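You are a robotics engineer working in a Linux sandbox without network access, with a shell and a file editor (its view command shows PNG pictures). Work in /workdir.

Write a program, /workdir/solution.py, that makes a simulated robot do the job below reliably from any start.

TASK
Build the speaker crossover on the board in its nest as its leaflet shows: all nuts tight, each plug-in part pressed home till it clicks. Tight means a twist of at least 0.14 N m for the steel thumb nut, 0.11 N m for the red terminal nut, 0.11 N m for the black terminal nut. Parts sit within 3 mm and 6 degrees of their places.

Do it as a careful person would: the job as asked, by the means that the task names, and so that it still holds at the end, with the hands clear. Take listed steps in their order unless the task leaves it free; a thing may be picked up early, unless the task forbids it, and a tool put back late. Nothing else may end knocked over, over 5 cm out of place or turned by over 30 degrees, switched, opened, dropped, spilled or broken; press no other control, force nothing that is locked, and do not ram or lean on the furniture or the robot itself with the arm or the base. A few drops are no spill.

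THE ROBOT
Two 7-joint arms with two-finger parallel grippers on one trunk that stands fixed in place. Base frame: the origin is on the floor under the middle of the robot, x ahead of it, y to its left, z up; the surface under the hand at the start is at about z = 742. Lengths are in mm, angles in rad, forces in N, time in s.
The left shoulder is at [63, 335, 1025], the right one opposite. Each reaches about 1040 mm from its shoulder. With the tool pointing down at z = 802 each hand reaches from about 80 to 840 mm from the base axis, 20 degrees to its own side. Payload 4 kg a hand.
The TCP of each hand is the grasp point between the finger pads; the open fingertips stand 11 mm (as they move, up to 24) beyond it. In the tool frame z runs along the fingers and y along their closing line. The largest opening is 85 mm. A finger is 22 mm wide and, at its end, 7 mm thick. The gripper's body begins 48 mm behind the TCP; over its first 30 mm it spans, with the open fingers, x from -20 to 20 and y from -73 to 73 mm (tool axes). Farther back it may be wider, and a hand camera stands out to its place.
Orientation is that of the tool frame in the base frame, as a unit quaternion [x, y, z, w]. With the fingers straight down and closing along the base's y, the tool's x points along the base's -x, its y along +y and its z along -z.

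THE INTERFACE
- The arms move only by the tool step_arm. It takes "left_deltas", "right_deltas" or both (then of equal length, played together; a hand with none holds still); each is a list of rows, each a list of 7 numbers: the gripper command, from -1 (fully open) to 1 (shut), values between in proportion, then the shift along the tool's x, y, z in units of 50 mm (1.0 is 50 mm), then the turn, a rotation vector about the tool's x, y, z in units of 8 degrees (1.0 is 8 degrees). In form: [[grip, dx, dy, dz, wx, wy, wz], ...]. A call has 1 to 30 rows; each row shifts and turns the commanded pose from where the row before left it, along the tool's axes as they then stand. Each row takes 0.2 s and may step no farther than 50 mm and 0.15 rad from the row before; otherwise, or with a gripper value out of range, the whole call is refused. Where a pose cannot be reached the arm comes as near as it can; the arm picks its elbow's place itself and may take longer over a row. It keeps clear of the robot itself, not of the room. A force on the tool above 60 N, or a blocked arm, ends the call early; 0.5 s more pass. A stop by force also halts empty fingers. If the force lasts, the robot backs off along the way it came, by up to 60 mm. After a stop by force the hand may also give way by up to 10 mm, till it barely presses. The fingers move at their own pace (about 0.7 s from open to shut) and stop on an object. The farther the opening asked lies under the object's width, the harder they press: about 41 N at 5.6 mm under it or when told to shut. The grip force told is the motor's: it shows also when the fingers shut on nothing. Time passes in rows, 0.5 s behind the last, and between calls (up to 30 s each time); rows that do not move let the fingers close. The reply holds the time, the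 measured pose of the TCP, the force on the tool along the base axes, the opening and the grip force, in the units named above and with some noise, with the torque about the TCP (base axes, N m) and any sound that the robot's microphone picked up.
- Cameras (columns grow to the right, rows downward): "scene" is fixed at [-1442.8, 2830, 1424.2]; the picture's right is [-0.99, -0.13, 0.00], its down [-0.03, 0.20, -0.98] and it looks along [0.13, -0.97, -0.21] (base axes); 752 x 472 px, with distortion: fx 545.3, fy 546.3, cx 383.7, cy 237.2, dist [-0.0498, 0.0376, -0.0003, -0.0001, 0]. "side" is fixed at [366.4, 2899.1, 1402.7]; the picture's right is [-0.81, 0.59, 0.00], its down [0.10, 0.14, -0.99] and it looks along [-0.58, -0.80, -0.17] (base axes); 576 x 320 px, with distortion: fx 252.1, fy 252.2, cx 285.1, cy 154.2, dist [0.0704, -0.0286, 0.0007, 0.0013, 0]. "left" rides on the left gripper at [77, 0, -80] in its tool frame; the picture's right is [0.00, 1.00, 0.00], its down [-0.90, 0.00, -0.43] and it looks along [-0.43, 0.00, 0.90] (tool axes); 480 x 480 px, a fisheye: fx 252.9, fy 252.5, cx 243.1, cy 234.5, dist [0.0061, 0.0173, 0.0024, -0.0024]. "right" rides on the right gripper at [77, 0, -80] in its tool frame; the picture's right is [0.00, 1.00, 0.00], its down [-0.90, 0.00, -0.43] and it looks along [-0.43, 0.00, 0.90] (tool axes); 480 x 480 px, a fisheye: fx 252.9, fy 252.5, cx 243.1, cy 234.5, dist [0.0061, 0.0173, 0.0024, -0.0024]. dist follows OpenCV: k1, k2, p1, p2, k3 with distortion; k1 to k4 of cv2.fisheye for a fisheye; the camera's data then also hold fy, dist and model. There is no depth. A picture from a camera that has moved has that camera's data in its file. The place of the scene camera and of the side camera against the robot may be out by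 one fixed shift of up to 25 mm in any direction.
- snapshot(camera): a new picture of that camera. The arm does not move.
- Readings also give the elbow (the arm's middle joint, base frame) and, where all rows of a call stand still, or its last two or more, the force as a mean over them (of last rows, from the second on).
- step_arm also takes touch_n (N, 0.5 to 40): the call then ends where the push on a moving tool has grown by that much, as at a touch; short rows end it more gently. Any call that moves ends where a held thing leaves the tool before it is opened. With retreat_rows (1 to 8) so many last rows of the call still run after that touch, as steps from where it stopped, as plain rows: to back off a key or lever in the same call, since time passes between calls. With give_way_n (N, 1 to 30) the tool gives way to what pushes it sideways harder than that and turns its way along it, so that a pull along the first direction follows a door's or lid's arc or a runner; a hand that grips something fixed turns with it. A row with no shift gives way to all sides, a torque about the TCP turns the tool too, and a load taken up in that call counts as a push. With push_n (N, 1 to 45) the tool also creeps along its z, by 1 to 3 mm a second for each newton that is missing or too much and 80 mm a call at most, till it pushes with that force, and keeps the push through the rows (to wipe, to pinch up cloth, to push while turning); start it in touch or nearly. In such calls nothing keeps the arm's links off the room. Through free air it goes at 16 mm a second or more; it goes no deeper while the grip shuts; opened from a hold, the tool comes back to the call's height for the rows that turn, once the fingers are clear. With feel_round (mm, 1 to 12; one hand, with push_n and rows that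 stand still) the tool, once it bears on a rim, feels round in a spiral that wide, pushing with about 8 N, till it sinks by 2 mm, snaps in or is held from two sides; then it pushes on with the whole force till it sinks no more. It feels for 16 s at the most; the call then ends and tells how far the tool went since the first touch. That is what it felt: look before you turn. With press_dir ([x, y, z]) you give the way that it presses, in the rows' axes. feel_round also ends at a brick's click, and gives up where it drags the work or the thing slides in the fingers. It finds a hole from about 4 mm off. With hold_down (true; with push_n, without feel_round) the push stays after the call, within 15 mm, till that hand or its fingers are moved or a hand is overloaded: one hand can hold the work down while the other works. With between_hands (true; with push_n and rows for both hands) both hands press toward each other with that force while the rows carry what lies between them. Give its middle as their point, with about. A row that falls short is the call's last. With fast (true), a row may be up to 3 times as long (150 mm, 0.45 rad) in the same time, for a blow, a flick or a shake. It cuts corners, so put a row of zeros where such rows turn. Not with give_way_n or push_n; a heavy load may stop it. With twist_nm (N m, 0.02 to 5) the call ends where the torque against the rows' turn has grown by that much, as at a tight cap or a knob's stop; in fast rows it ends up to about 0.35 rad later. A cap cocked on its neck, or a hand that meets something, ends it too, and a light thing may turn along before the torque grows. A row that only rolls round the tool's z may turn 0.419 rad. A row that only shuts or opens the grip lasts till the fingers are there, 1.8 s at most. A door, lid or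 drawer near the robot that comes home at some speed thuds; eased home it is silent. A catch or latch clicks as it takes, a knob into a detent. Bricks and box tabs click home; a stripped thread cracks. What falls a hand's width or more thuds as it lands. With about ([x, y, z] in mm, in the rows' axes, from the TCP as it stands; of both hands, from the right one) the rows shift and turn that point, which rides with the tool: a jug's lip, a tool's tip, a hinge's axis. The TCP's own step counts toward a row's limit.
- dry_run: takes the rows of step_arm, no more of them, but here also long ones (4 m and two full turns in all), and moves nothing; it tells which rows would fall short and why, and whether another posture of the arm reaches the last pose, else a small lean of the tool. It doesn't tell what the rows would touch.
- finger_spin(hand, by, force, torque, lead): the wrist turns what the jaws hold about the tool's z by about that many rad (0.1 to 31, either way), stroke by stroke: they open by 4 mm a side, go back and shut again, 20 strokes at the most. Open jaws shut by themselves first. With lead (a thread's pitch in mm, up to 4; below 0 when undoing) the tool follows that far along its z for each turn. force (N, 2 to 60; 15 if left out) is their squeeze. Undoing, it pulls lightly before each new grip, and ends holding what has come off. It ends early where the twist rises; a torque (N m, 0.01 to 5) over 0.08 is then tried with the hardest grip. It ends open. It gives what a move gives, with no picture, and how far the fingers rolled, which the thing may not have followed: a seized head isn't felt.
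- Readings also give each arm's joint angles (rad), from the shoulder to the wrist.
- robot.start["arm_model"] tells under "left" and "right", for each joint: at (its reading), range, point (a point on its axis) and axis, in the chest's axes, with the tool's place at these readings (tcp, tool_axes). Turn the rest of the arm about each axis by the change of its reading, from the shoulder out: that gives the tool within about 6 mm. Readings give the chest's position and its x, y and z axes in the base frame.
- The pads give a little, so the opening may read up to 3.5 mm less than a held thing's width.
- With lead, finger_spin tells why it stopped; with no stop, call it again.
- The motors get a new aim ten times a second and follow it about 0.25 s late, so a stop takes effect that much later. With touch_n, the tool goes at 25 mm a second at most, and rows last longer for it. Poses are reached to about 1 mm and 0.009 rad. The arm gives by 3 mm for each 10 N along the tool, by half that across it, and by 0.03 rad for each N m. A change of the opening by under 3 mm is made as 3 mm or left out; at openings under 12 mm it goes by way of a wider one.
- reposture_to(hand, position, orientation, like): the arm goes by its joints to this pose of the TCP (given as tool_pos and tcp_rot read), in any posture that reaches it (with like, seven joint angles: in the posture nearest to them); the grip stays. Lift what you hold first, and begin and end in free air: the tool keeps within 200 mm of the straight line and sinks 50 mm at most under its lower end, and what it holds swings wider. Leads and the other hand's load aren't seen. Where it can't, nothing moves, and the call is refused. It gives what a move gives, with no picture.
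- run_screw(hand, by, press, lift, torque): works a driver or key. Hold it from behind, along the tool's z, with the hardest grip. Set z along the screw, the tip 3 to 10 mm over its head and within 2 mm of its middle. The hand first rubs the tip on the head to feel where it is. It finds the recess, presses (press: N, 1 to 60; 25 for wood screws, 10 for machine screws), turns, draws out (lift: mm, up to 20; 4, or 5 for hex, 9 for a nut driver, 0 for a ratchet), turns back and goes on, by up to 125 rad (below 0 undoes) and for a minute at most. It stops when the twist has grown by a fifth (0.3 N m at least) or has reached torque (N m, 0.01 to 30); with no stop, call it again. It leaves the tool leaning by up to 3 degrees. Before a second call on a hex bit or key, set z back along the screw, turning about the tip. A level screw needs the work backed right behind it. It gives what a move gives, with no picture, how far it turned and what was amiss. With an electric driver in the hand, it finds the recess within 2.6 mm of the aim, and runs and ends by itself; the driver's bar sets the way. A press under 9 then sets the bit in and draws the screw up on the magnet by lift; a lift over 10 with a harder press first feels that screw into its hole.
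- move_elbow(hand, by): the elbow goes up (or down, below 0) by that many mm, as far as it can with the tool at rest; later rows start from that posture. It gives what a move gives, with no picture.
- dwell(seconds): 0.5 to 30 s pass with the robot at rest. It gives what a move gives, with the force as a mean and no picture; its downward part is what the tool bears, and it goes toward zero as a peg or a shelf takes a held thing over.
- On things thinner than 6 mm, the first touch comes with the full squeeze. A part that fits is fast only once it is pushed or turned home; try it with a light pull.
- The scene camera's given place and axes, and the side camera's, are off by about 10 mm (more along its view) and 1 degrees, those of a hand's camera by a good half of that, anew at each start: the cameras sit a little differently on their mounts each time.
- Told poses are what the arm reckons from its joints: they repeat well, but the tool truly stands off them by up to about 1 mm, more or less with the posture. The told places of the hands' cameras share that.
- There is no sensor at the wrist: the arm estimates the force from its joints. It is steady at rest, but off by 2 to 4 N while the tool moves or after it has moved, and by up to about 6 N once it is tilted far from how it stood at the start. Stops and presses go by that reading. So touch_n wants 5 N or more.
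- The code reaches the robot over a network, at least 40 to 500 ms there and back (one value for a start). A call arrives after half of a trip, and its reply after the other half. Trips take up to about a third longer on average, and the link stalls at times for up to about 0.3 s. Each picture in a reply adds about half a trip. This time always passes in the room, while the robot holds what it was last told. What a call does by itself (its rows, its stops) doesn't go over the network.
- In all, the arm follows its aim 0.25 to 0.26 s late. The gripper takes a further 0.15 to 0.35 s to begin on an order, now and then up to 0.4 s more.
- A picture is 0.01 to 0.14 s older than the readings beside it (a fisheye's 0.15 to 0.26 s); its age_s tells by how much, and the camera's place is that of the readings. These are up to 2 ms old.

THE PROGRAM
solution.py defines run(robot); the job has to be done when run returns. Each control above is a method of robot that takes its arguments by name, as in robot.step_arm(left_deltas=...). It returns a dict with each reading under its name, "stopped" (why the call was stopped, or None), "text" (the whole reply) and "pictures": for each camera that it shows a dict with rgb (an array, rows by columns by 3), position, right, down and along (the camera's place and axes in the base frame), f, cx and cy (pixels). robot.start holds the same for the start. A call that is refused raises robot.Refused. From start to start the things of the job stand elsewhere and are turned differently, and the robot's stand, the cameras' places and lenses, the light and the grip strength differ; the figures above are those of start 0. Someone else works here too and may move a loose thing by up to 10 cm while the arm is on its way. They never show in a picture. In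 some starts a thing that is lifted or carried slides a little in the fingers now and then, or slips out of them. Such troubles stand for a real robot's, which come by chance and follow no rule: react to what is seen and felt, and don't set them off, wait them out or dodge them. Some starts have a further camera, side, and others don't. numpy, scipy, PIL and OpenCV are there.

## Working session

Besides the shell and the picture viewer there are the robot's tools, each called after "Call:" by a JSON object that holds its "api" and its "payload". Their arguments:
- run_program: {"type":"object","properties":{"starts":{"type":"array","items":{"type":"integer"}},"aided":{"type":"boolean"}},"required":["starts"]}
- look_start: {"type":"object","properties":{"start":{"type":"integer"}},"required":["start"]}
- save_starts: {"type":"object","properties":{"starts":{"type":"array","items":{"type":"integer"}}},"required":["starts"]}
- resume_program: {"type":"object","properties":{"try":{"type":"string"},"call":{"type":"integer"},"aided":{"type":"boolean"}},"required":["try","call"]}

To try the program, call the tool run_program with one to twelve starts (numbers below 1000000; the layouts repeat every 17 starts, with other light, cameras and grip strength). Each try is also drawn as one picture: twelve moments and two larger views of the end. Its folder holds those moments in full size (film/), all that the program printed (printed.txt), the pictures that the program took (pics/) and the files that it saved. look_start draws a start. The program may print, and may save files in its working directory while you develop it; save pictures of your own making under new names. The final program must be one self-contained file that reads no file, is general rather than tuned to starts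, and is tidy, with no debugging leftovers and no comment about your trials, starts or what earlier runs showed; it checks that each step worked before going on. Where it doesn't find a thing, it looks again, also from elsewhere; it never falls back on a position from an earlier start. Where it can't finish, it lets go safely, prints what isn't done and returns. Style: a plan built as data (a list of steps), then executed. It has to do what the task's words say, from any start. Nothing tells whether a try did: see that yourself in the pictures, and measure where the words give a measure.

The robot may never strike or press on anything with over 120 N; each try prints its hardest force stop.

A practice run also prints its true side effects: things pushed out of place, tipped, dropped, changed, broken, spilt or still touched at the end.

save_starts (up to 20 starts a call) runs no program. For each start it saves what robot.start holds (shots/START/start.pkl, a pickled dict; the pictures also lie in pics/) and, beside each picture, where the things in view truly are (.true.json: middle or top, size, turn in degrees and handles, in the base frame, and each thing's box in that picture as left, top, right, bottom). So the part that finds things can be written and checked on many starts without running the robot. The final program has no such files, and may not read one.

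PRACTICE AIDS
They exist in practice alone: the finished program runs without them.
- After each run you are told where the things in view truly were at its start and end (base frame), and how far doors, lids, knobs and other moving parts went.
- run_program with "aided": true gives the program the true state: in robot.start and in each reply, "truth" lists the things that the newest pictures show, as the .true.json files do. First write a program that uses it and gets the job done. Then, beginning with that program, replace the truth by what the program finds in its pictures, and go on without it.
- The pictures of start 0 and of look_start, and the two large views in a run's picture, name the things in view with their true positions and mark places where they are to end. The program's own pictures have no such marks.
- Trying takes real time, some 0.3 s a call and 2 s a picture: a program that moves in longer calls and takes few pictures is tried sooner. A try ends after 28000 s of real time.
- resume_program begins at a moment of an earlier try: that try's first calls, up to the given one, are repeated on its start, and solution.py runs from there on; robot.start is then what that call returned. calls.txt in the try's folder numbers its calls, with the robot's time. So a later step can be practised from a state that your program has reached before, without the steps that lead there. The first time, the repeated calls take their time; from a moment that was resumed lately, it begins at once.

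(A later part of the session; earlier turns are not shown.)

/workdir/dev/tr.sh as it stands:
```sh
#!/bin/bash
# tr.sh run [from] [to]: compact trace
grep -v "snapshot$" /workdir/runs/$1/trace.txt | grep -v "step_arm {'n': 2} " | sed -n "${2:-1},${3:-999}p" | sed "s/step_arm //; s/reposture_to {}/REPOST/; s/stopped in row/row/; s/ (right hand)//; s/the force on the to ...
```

```bash
cd /workdir && for k in 515 516 518 519; do echo == $k; dev/tr.sh 011_start$k 1 400 150 | grep -v '^   found\|^  File\|^    \|\^\^' | awk '/   move/{f=1} f' | tail -n 36 | grep -v "{n: 1} .*gri=0\.\|REPOST"; done
```

```text
== 515
   see <blue capacitor [ 528.7 -246.6  749.3] top=[ 0.75  0.66 -0.  ] x=132 []> 1.0 [-0.47 -0.01 -0.33 -0.   -1.68 -0.  ] ERR [-0.3 -0.6  0.3]
#82 t173.6 {n: 3} [540.5,-236.7,815.3] F[-0.7,1.3,0.9] wid=40.9 gri=0.0  
#83 t176.0 {n: 8,touch_n: 12} [539.6,-236.2,776.9] F[-0.4,1.5,1.8] wid=40.9 gri=0.2  
   see <blue capacitor [ 528.2 -247.6  749.3] top=[ 0.74  0.67 -0.  ] x=132 []> 0.83 [-0.38 -0.05 -1.01 -0.    0.39 -0.  ] ERR [-0.8 -1.6  0.3]
#86 t179.3 {n: 4,touch_n: 8} [539.3,-237.8,770.2] F[-0.3,1.2,2.2] wid=40.9 gri=0.1  
#87 t181.0 {n: 1} [539.3,-237.7,770.2] F[0.0,0.9,1.5] wid=24.8 gri=48.4  
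#88 t183.0 {n: 6} [539.7,-238.5,860.2] F[-0.6,2.0,0.0] wid=24.8 gri=48.9  
#90 t194.8 {n: 4} [514.0,-260.1,790.3] F[-1.5,-1.2,-1.2] wid=24.8 gri=48.2  
   hold [ 0.24  0.14  1.36  0.   -0.22  0.  ] 1.0 ERR [-1.  -1.5 -0.4]
#93 t197.9 {n: 3} [513.5,-260.9,773.9] F[-0.9,-0.6,0.0] wid=24.8 gri=48.9  
#94 t200.2 {n: 7,touch_n: 6} [513.3,-261.6,767.8] F[-2.6,-0.3,2.9] wid=24.8 gri=48.7  
   see <blue capacitor [ 529.2 -247.2  753.3] top=[-0. -0.  1.] x=134 []> 0.98 [-0.35  0.8   0.84  0.27  0.02  0.74] ERR [-0.8 -1.2  0.3]
#98 t205.4 {n: 6} [514.0,-261.5,855.1] F[-1.0,-0.9,-1.1] wid=40.9 gri=0.0  
   move <blue capacitor [ 529.2 -247.2  753.3] top=[-0. -0.  1.] x=134 []> 14 [ 0.17  0.59  0.    1.67  0.    0.88 -0.97] None
   see <blue capacitor [ 529.3 -247.1  753.3] top=[-0. -0.  1.] x=134 []> 1.0 [ 0.06 -0.17  0.01  0.    0.   -0.3 ] ERR [-0.7 -1.1  0.3]
#103 t221.9 {n: 3} [530.2,-247.0,820.6] F[0.8,-0.2,0.8] wid=29.7 gri=0.1  
#104 t224.3 {n: 8,touch_n: 12} [528.9,-247.3,783.0] F[0.8,0.2,0.9] wid=29.7 gri=0.1  
   see <blue capacitor [ 528.9 -246.4  753.3] top=[-0. -0.  1.] x=132 []> 0.78 [ 0.82 -0.19  0.01  0.    0.   -1.54] ERR [-1.1 -0.4  0.3]
#107 t227.7 {n: 4,touch_n: 8} [528.5,-246.4,775.5] F[0.3,-0.9,-0.1] wid=29.7 gri=0.0  
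#108 t229.3 {n: 1} [528.5,-246.4,775.8] F[0.4,-0.9,0.3] wid=13.9 gri=48.2  
#109 t231.4 {n: 6} [528.7,-245.8,865.0] F[0.9,0.7,0.4] wid=13.9 gri=48.8  
#111 t235.9 {n: 5} [553.4,-576.4,815.2] F[-0.3,0.8,0.4] wid=13.9 gri=49.1  
   hold [ 10.71  -0.41 -17.94   0.    -3.58   0.  ] 0.75 ERR [ -0.8 -11.5  17.6]
   local [-0.24  0.05 -0.26  0.    0.   -0.11] 0.98 121
#114 t239.2 {n: 3} [552.6,-570.3,799.4] F[-4.0,-2.5,23.0] wid=13.9 gri=48.3  
#116 t241.4 {n: 1} [553.4,-571.5,792.8] F[-10.2,-9.9,49.3] wid=13.9 gri=48.1  
   Traceback (most recent call last):
<run_path>.Trouble: the arm did not get there ()

== 516
   see <blue capacitor [ 327.8 -547.2  748.1] top=[ 0.99 -0.16  0.  ] x=81 []> 0.93 [-0.56 -0.03 -0.09  0.   -0.35 -0.  ] ERR [0.8 0.8 1.1]
#59 t120.7 {n: 3} [341.0,-549.5,814.3] F[-1.3,2.8,2.6] wid=40.8 gri=0.0  
#60 t123.1 {n: 8,touch_n: 12} [340.9,-549.2,776.5] F[0.5,1.4,1.0] wid=40.8 gri=0.0  
   see <blue capacitor [ 327.7 -547.3  748. ] top=[ 0.99 -0.14  0.  ] x=82 []> 1.0 [-0.12 -0.01 -0.05  0.    1.18  0.  ] ERR [0.7 0.7 1. ]
#63 t126.4 {n: 4,touch_n: 8} [342.1,-549.8,769.4] F[0.1,1.8,2.0] wid=40.8 gri=0.1  
#64 t128.0 {n: 1} [342.1,-549.8,769.5] F[0.1,1.9,2.1] wid=24.8 gri=40.6  
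#65 t130.2 {n: 7} [342.6,-549.2,862.0] F[-0.3,0.1,-2.9] wid=24.8 gri=40.8  
#67 t142.6 {n: 4} [351.3,-729.9,787.0] F[2.6,-1.2,1.3] wid=24.8 gri=40.9  
   hold [ 0.18 -0.   -0.06  0.    0.14  0.  ] 1.0 ERR [1.7 0.7 0.6]
#70 t145.7 {n: 3} [352.0,-729.9,771.2] F[-0.1,0.8,1.7] wid=24.8 gri=41.1  
#71 t147.9 {n: 7,touch_n: 6} [351.5,-729.9,766.3] F[-1.8,0.4,0.9] wid=24.8 gri=41.1  
   see <blue capacitor [ 331.3 -733.2  752. ] top=[ 0. -0.  1.] x=-79 []> 0.91 [-0.65  1.06  0.16  0.02 -0.07 -0.68] ERR [1.3 0.8 1. ]
#75 t153.0 {n: 6} [351.3,-728.9,854.4] F[2.7,1.9,-2.0] wid=40.8 gri=0.1  
   move <blue capacitor [ 331.3 -733.2  752. ] top=[ 0. -0.  1.] x=-79 []> 14 [-0.98  0.61  0.    1.64  0.    0.9  -0.41] None
   see <blue capacitor [ 330.1 -733.   752.1] top=[ 0. -0.  1.] x=-77 []> 0.93 [-0.43 -1.2   0.01  0.   -0.    2.1 ] ERR [0.1 1.  1.1]
#80 t164.5 {n: 3} [330.0,-733.5,820.0] F[-0.3,0.5,1.7] wid=29.6 gri=0.1  
#81 t166.9 {n: 8,touch_n: 12} [329.5,-732.5,781.1] F[0.0,1.8,1.3] wid=29.6 gri=0.0  
   see <blue capacitor [ 330.8 -732.8  752.1] top=[ 0. -0.  1.] x=-80 []> 0.97 [-0.01  0.77  0.01  0.   -0.   -2.93] ERR [0.8 1.2 1.1]
#84 t170.2 {n: 4,touch_n: 8} [331.1,-733.0,774.4] F[-0.7,2.3,1.1] wid=29.6 gri=0.1  
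#85 t171.8 {n: 1} [331.3,-733.1,774.7] F[-0.5,2.3,1.3] wid=14.0 gri=40.8  
#86 t174.0 {n: 7} [331.5,-732.6,865.1] F[-0.7,0.5,-2.7] wid=14.0 gri=40.9  
#88 t179.1 {n: 5} [554.3,-527.0,815.4] F[-1.4,2.2,0.9] wid=14.0 gri=41.0  
   hold [  8.25   0.05 -13.21   0.    -1.52   0.  ] 0.94 ERR [ 0.9 -6.1 14.5]
   local [ 0.33  0.18  0.2   0.    0.   -0.13] 0.95 122
#91 t182.2 {n: 3} [555.2,-519.2,799.7] F[-3.6,-3.5,13.7] wid=14.0 gri=41.1  
#92 t183.2 {n: 1} [555.3,-518.9,799.7] F[-6.6,-2.3,24.8] wid=14.0 gri=40.8  
#93 t184.2 {n: 1} [555.3,-518.9,799.7] F[-9.1,-3.8,36.8] wid=14.0 gri=41.0  
   Traceback (most recent call last):
<run_path>.Trouble: the arm did not get there ()

== 518
   see <yellow capacitor [ 411.5 -617.5  749.1] top=[-0.62 -0.79  0.  ] x=-38 []> 0.95 [ 0.18 -0.02 -0.23  0.   -0.09  0.  ] ERR [-0.5 -1.5  0.1]
#156 t299.8 {n: 3} [404.1,-627.5,813.1] F[1.6,-0.5,0.9] wid=47.5 gri=0.0  
#157 t302.2 {n: 8,touch_n: 12} [403.5,-627.6,774.8] F[1.5,-0.8,-0.8] wid=47.5 gri=0.1  
   see <yellow capacitor [ 411.8 -616.4  748.9] top=[-0.62 -0.78  0.  ] x=-38 []> 0.83 [-0.45 -0.17 -1.02  0.   -0.44  0.  ] ERR [-0.2 -0.4 -0.1]
#160 t305.4 {n: 4,touch_n: 8} [404.1,-626.6,767.0] F[-1.1,-0.5,1.1] wid=47.5 gri=0.2  
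#161 t306.9 {n: 1} [404.1,-626.7,767.3] F[-1.0,-0.8,1.3] wid=32.0 gri=36.4  
#162 t309.1 {n: 7} [405.1,-626.8,859.3] F[0.5,-2.8,-0.8] wid=32.0 gri=36.8  
#164 t318.7 {n: 4} [420.9,-600.6,787.6] F[4.1,-2.7,0.7] wid=32.0 gri=37.1  
   hold [-0.02  0.48 -0.13  0.   -0.28  0.  ] 1.0 ERR [ 0.1 -0.5  0.3]
#167 t321.7 {n: 3} [422.2,-602.4,770.3] F[2.8,-1.3,1.1] wid=32.0 gri=37.0  
#168 t323.7 {n: 6,touch_n: 6} [421.8,-602.6,765.7] F[0.9,-2.2,3.6] wid=32.0 gri=36.9  
   see <yellow capacitor [ 410.  -617.5  753.1] top=[-0.  0.  1.] x=-38 []> 0.93 [ 0.31 -0.65  0.15  0.04  0.06  0.02] ERR [ 0.  -0.5  0.1]
#172 t328.9 {n: 7} [421.5,-602.4,855.1] F[2.3,-2.0,0.4] wid=47.5 gri=0.1  
   move <yellow capacitor [ 410.  -617.5  753.1] top=[-0.  0.  1.] x=-38 []> 18 [-0.69  0.55  0.    1.76 -0.    0.84  0.03] None
   see <yellow capacitor [ 410.4 -618.3  753.1] top=[-0.  0.  1.] x=-38 []> 0.88 [ 0.84 -0.43 -0.03  0.    0.   -0.57] ERR [ 0.4 -1.3  0.1]
#177 t341.8 {n: 3} [410.5,-618.4,818.3] F[2.6,-2.1,-1.4] wid=33.7 gri=0.0  
#178 t344.1 {n: 8,touch_n: 12} [410.8,-618.4,780.9] F[0.4,-1.2,1.6] wid=33.7 gri=0.0  
   see <yellow capacitor [ 409.3 -618.6  753.1] top=[-0.  0.  1.] x=-37 []> 0.77 [-0.71 -0.97  0.    0.    0.    1.85] ERR [-0.7 -1.6  0.1]
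#181 t347.6 {n: 5,touch_n: 8} [409.3,-618.8,773.2] F[1.0,-1.0,0.2] wid=33.7 gri=0.1  
#182 t348.9 {n: 1} [409.4,-618.8,773.4] F[1.0,-1.3,0.2] wid=18.0 gri=37.1  
#183 t351.1 {n: 7} [409.1,-618.3,864.1] F[3.1,-0.8,0.7] wid=18.0 gri=37.1  
#185 t358.0 {n: 5} [554.5,-408.6,814.3] F[0.9,-2.0,-0.4] wid=18.0 gri=36.9  
   hold [ 0.97  0.28 -1.86  0.   -0.41  0.  ] 0.83 ERR [ 0.5 -2.1  1.7]
   local [ 1.19 -0.13  6.59  0.    0.    0.02] 0.33 265
#189 t361.8 {n: 1} [554.8,-407.0,805.1] F[-2.0,-2.4,13.2] wid=18.0 gri=37.2  
#190 t362.8 {n: 1} [554.6,-407.3,805.1] F[-1.7,-3.6,16.4] wid=18.0 gri=36.8  
   Traceback (most recent call last):
<run_path>.Trouble: the arm did not get there ()

== 519
#92 t160.4 {n: 1} [506.6,-434.1,807.2] F[0.4,-1.1,2.7] wid=11.9 gri=41.7  
   hold [ 1.1  -0.    0.48  0.    0.15  0.  ] 0.67 ERR [-220.3  203.2   40.6]
   local [-0.21 -0.14  0.35  0.    0.   -0.06] 0.95 233
#95 t163.2 {n: 5} [506.5,-433.6,803.1] F[-0.3,-1.4,1.0] wid=11.9 gri=41.7  
   lined up [ 0.33  0.25 -0.06 -0.16  0.07  0.15]
#96 t165.9 {n: 11,touch_n: 6} [506.8,-433.4,796.7] F[-0.4,-1.5,3.5] wid=11.9 gri=41.5 row 10: TOUCH 
   touch at 0.7 (0,0,0,0,0,0) 0
#97 t167.7 {n: 6,push_n: 15} [506.9,-433.5,796.4] F[-3.7,-0.9,14.9] wid=11.9 gri=41.7  
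   pressed 15 0.4
#98 t169.5 {n: 6,push_n: 25} [506.9,-433.6,795.4] F[-7.6,0.1,25.3] wid=11.9 gri=41.5  {heard: snap}
   pressed 25 -0.6
#100 t172.3 {n: 3} [507.0,-433.8,794.5] F[-1.1,-1.1,1.6] wid=19.6 gri=0.0  
   free -1.5
   5 up -7.5
   result ERR [-220.   204.8   29. ]
#104 t176.0 {n: 6} [507.2,-433.8,863.7] F[0.6,-0.6,-0.5] wid=19.6 gri=0.1  
   result ERR [-220.   204.8   29. ]
   move <white resistor [ 728.2 -638.5  748.1] top=[ 0.67 -0.74  0.  ] x=42 [1.47 0.65 0.83 0.49]> 18 [-0.38  1.01  0.    0.83  0.13  1.06 -0.51] [-1.
   see <white resistor [ 727.8 -638.1  748. ] top=[ 0.69 -0.72  0.  ] x=44 []> 0.86 [-0.1  -0.03 -0.52  0.    1.76  0.  ] ERR [ 0.8 -0.1  0. ]
#111 t184.2 {n: 3} [725.0,-634.5,815.6] F[1.0,0.2,2.5] wid=33.6 gri=0.0  
#112 t186.4 {n: 8,touch_n: 12} [725.2,-635.0,777.5] F[0.4,-0.1,2.5] wid=33.6 gri=0.1  
   see <white resistor [ 728.1 -638.9  748. ] top=[ 0.7  -0.71  0.  ] x=45 []> 0.97 [-0.28  0.    0.81  0.    1.03  0.  ] ERR [ 1.1 -0.9  0. ]
#115 t188.9 {n: 4,touch_n: 8} [725.2,-636.2,770.5] F[1.4,-0.1,2.1] wid=33.6 gri=0.0  
#116 t190.3 {n: 1} [725.1,-636.2,770.5] F[1.2,-1.6,1.9] wid=17.8 gri=41.6  
#117 t192.3 {n: 7} [724.9,-635.8,863.1] F[0.9,0.3,-0.6] wid=17.8 gri=42.0  
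#119 t198.2 {n: 4} [327.5,-733.6,790.7] F[0.3,-0.7,1.2] wid=17.8 gri=41.3  
   hold [ -2.01   4.05  -0.53   0.   -15.32   0.  ] 0.58 ERR [-2.6 -3.7  0.1]
#122 t200.7 {n: 4} [330.8,-727.1,777.2] F[3.3,1.8,1.4] wid=17.8 gri=41.6 row 4: the arm was blocked; the commanded pose is now the measured one {the r
   Traceback (most recent call last):
<run_path>.Trouble: the arm did not get there (row 4: the arm was blocked; the commanded pose is now the measured one)
```

```bash
cd /workdir && for k in 514 517 521; do echo == $k; grep -h '^   \(move\|hold\|touch\|felt\|pressed\|lost\|refused\|lined\|5 up\|result\)\|blocked\|limit\|left the\|heard' runs/011_start$k/trace.txt | sed 's/top=.*> /> /' | cut -c1-190 | awk '/pressed/{p=$0; next} {if(p){printf "%s | ", p; p=""}; print}'; done; grep -h "blocked" runs/011_start519/trace.txt | head -1 | cut -c150-500
```

```text
== 514
   move <orange HIGH plug [ 494.8 -627.9  749.2] > 20 [-0.31  0.51  0.45  2.16 -1.77  0.29 -1.31] [-0.27  1.29  0.45  0.75  0.22  1.93 -2.37]
   hold [ 0.71 -0.   -0.59  0.    0.82  0.  ] 1.0
   move <orange HIGH plug [ 411.2 -656.2  749.2] > 14 [-0.75  0.6   0.    1.66  0.    0.88 -0.65] None
   hold [-0.29  0.   -0.41  0.   -0.45  0.  ] 0.86
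   hold [ 0.48  0.   -0.01  0.    1.43  0.  ] 1.0
   lined up [-0.09  0.15 -0.07  0.08  0.41 -0.17]
   touch at 1.6 (0, 0, 0, 0, 0, 0) 0
   pressed 15 1.2 | #98 t188.4 step_arm {'n': 6, 'push_n': 25} too=[506.5, -541.1, 791.9] con=[-8.6, 2.5, 24.8] wid=14.0 gri=49.1  {'heard': 'snap'}
   pressed 25 0.4 |    5 up -7.9
   result
   result
   move <green LOW plug [ 559.6 -698.4  749.3] > 24 [-0.95  0.76  0.    1.62 -1.    0.73 -1.23] [-0.45  1.2   0.    0.82  0.53  1.88 -2.53]
   hold [-0.76  0.    0.72  0.   -0.1   0.  ] 1.0
   move <green LOW plug [ 411.6 -675.   749.2] > 16 [-0.78  0.62  0.    1.61 -0.    0.91 -0.6 ] None
   hold [ 0.89 -0.37 -1.01  0.   -0.5   0.  ] 0.88
   hold [ 11.11   2.09 -16.25   0.    -4.85   0.  ] 0.75
#147 t269.4 step_arm {'n': 24} too=[507.2, -500.1, 791.7] con=[-6.4, -11.9, 25.4] wid=16.1 gri=48.8  {'heard': 'snap'}
#149 t275.7 step_arm {'n': 14} too=[507.0, -500.2, 789.6] con=[-1.6, -1.4, 2.2] wid=16.1 gri=48.7 stopped in row 10 (right hand): the force on the tool passed its limit at 62 N (the readings
<run_path>.Trouble: the arm did not get there (stopped in row 10 (right hand): the force on the tool passed its limit at 62 N (the readings are from after the stop); the commanded pose is no
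== 517
   move <pink fuse [ 447.6 -614.   745.3] > 20 [-0.49  1.    0.    1.    0.21  1.66  0.37] [-0.9   0.89  0.45  1.86 -1.29  1.46  2.79]
   hold [-0.06 -0.   -0.11  0.    0.61  0.  ] 1.0
   move <pink fuse [ 459.  -585.3  750.3] > 10 [-0.57  0.59  0.    1.68  0.    0.87 -0.38] None
   hold [ 1.24 -0.06 -0.15  0.    2.42  0.  ] 0.93
   hold [ 0.06 -0.04 -0.2   0.   -0.24  0.  ] 0.93
   lined up [-0.5  -0.91 -0.29 -0.17 -0.11 -0.22]
   touch at 5.2 (1.2, 1.2, 0, 0, 0, 0) 0
   pressed 45 4.6 |    5 up -3.3
   result
   result
   move <white resistor [ 375.2 -559.5  746.3] > 18 [-0.89  0.83  0.    1.44 -0.31  1.46 -0.39] [-1.15  0.76  0.    1.95 -1.04  1.08  2.66]
   hold [ 0.46  0.1  -0.38  0.    0.21  0.  ] 1.0 ERR [0.1 0.5 0.2]
   move <white resistor [ 440.1 -545.2  757.4] > 12 [-0.52  0.52  0.    1.81  0.    0.81 -0.36] None
   hold [ 0.91 -0.02 -0.18  0.    0.55  0.  ] 0.93 ERR [-0.3 -0.   1. ]
   hold [ 1.47  0.02 -0.21  0.    3.13  0.  ] 0.86 ERR [-0.2  1.7  1. ]
   lined up [ 0.14  0.55 -0.58 -0.17  0.22 -0.28]
   touch at 2.4 (0, 2.2, 0, 0, 0, 0) 0
#150 t259.8 step_arm {'n': 6, 'push_n': 15} too=[556.2, -482.9, 796.0] con=[-4.5, 1.2, 15.0] wid=12.0 gri=43.3  {'heard': 'snap'}
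   pressed 15 0.7 |    5 up -2.6
   result ERR [-0.2  0.2  0.3]
   result ERR [-0.2  0.2  0.3]
   move <orange HIGH plug [ 657.4 -677.4  749.4] > 20 [-0.63  1.15 -0.45  0.55  0.41  1.49  2.9 ] [-0.21  0.54  0.45  1.82 -0.3   0.84 -2.97]
   hold [-0.71  0.   -0.2   0.   -3.29  0.  ] 1.0
   move <orange HIGH plug [ 439.6 -543.3  747.3] > 20 [-0.54  0.93  0.    1.14 -0.03  1.62 -0.06] [-0.87  0.9   0.45  1.85 -1.17  1.5   2.85]
   hold [ 0.71 -0.   -0.12  0.    0.36  0.  ] 1.0
   move <orange HIGH plug [ 439.4 -545.5  750.3] > 14 [-0.52  0.52  0.    1.81  0.    0.81 -0.26] None
   hold [ 0.9   0.16 -0.21  0.    2.66  0.  ] 1.0
   hold [ 0.31  0.02 -0.29  0.   -4.57  0.  ] 1.0
   lined up [ 0.47  0.36  0.61  0.24 -0.06  0.04]
   touch at 5.8 (3, 3, 0, 0, 0, 0) 0
   felt 5.4 [ 8.46 -2.55 -5.12  0.04  0.1   2.46]
   pressed 45 5.0 |    5 up -3.6
   result
   result
== 521
   move <blue capacitor [ 551.1 -670.9  748.4] > 25 [-0.61  0.84  0.    1.17  0.    1.13  2.01] [-0.9   0.62  0.    1.61  0.    0.91 -2.93]
   hold [ 0.13  0.    0.35  0.   -2.07  0.  ] 1.0 ERR [-0.9 -0.5 -1. ]
   move <blue capacitor [ 368.3 -715.4  746.4] > 25 [-0.84  1.08  0.    0.82  0.08  1.79  0.15] [-0.46  1.3   0.45  0.73  0.23  1.94 -2.37]
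   hold [ 0.49  0.35 -0.02  0.    0.42  0.  ] 1.0 ERR [-1.8 -0.1 -1.3]
   move <blue capacitor [ 348.5 -715.5  750.3] > 14 [-0.93  0.6   0.    1.65  0.    0.89  2.5 ] None
   hold [ 2.02  0.2  -3.04  0.    1.62  0.  ] 0.92 ERR [-0.8  1.1  2. ]
   hold [ 1.34  0.2  -0.37  0.   -0.97  0.  ] 0.83 ERR [-1.3  2.7  2.8]
   lined up [ 0.28 -0.19 -0.9   0.08 -0.24  0.22]
   touch at 7.9 (0, 0, 0, 0, 0, 0) 0
   pressed 45 2.8 |    5 up -7.1
   result ERR [-2.3  1.9 -2.6]
   result ERR [ 1.7 -0.1  0.4]
   move <blue capacitor [ 667.7 -730.5  747.7] > 25 [-0.66  1.02  0.    0.82 -0.19  1.1   0.77] [-1.05  0.56  0.    1.78 -0.36  0.71  1.35]
   hold [ 0.31 -0.    0.13  0.   14.22  0.  ] 0.67 ERR [-1.6 -0.  -0.4]
   move <blue capacitor [ 367.9 -715.7  746.4] > 25 [-0.63  1.01  0.    1.04  0.4   1.63  0.6 ] [-1.2   0.88  0.45  1.71 -1.16  1.44  2.68]
   hold [ 0.52 -0.   -0.03  0.   -0.27  0.  ] 1.0 ERR [-0.4 -0.6 -1.5]
   move <blue capacitor [ 348.6 -716.2  750.3] > 14 [-0.93  0.6   0.    1.65  0.    0.89 -0.23] None
   hold [ 2.72  0.52 -4.06  0.    1.    0.  ] 1.0 ERR [-1.   1.9  3.7]
   hold [ 0.28 -0.14 -0.44  0.    0.1   0.  ] 0.92 ERR [-0.8  2.   4.4]
   lined up [ 0.33 -0.16 -1.89  0.08 -0.24  0.23]
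   touch at 9.0 (0, 0, 0, 0, 0, 0) 0
   pressed 45 4.0 |    5 up -5.1
   result ERR [-2.3  0.9 -2.6]
   result ERR [-30.3 -54.1   0.4]
   move <orange HIGH plug [ 709.3 -797.5  747.9] > 20 [-0.76  1.12  0.    0.69 -0.4   1.01  0.94] [-1.2   0.56  0.    1.92 -0.85  0.65  1.91]
   hold [-3.05  0.   -0.48  0.   -2.39  0.  ] 1.0
#227 t486.6 step_arm {'n': 7} too=[374.8, -715.1, 788.3] con=[2.1, 1.1, -0.9] wid=35.6 gri=0.0 stopped in row 4 (right hand): the arm was blocked; the commanded pose is now the measured one 
<run_path>.Trouble: the arm did not get there (stopped in row 4 (right hand): the arm was blocked; the commanded pose is now the measured one)
e commanded pose is now the measured one {'the right upper arm leant on something, up to 57 N': '', 'hardest press of base, trunk or arm so far': '50 N'}
```

```bash
cd /workdir && ls && wc -l src/* dev/*
```

```text
__pycache__
dev
pics
runs
shots
solution.py
src
start0
tmp
    290 src/10_head.py
    223 src/20_view.py
    213 src/30_parts.py
    196 src/50_arm.py
    251 src/55_bench.py
    242 src/70_job.py
      0 dev/__pycache__
      5 dev/aid.py
     70 dev/ba.py
     42 dev/base.py
      4 dev/build.sh
     34 dev/cam.py
     20 dev/data.py
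     13 dev/hooks.py
     40 dev/ik.py
     17 dev/rec.py
      7 dev/sheet.py
   1428 dev/sol.py
      3 dev/tr.sh
     13 dev/x_common.py
     40 dev/x_mech1.py
     39 dev/x_mech2.py
    102 dev/x_mech3.py
     84 dev/x_mech4.py
     45 dev/x_mech5.py
     20 dev/x_survey.py
   3441 totalwc: dev/__pycache__: Is a directory
```

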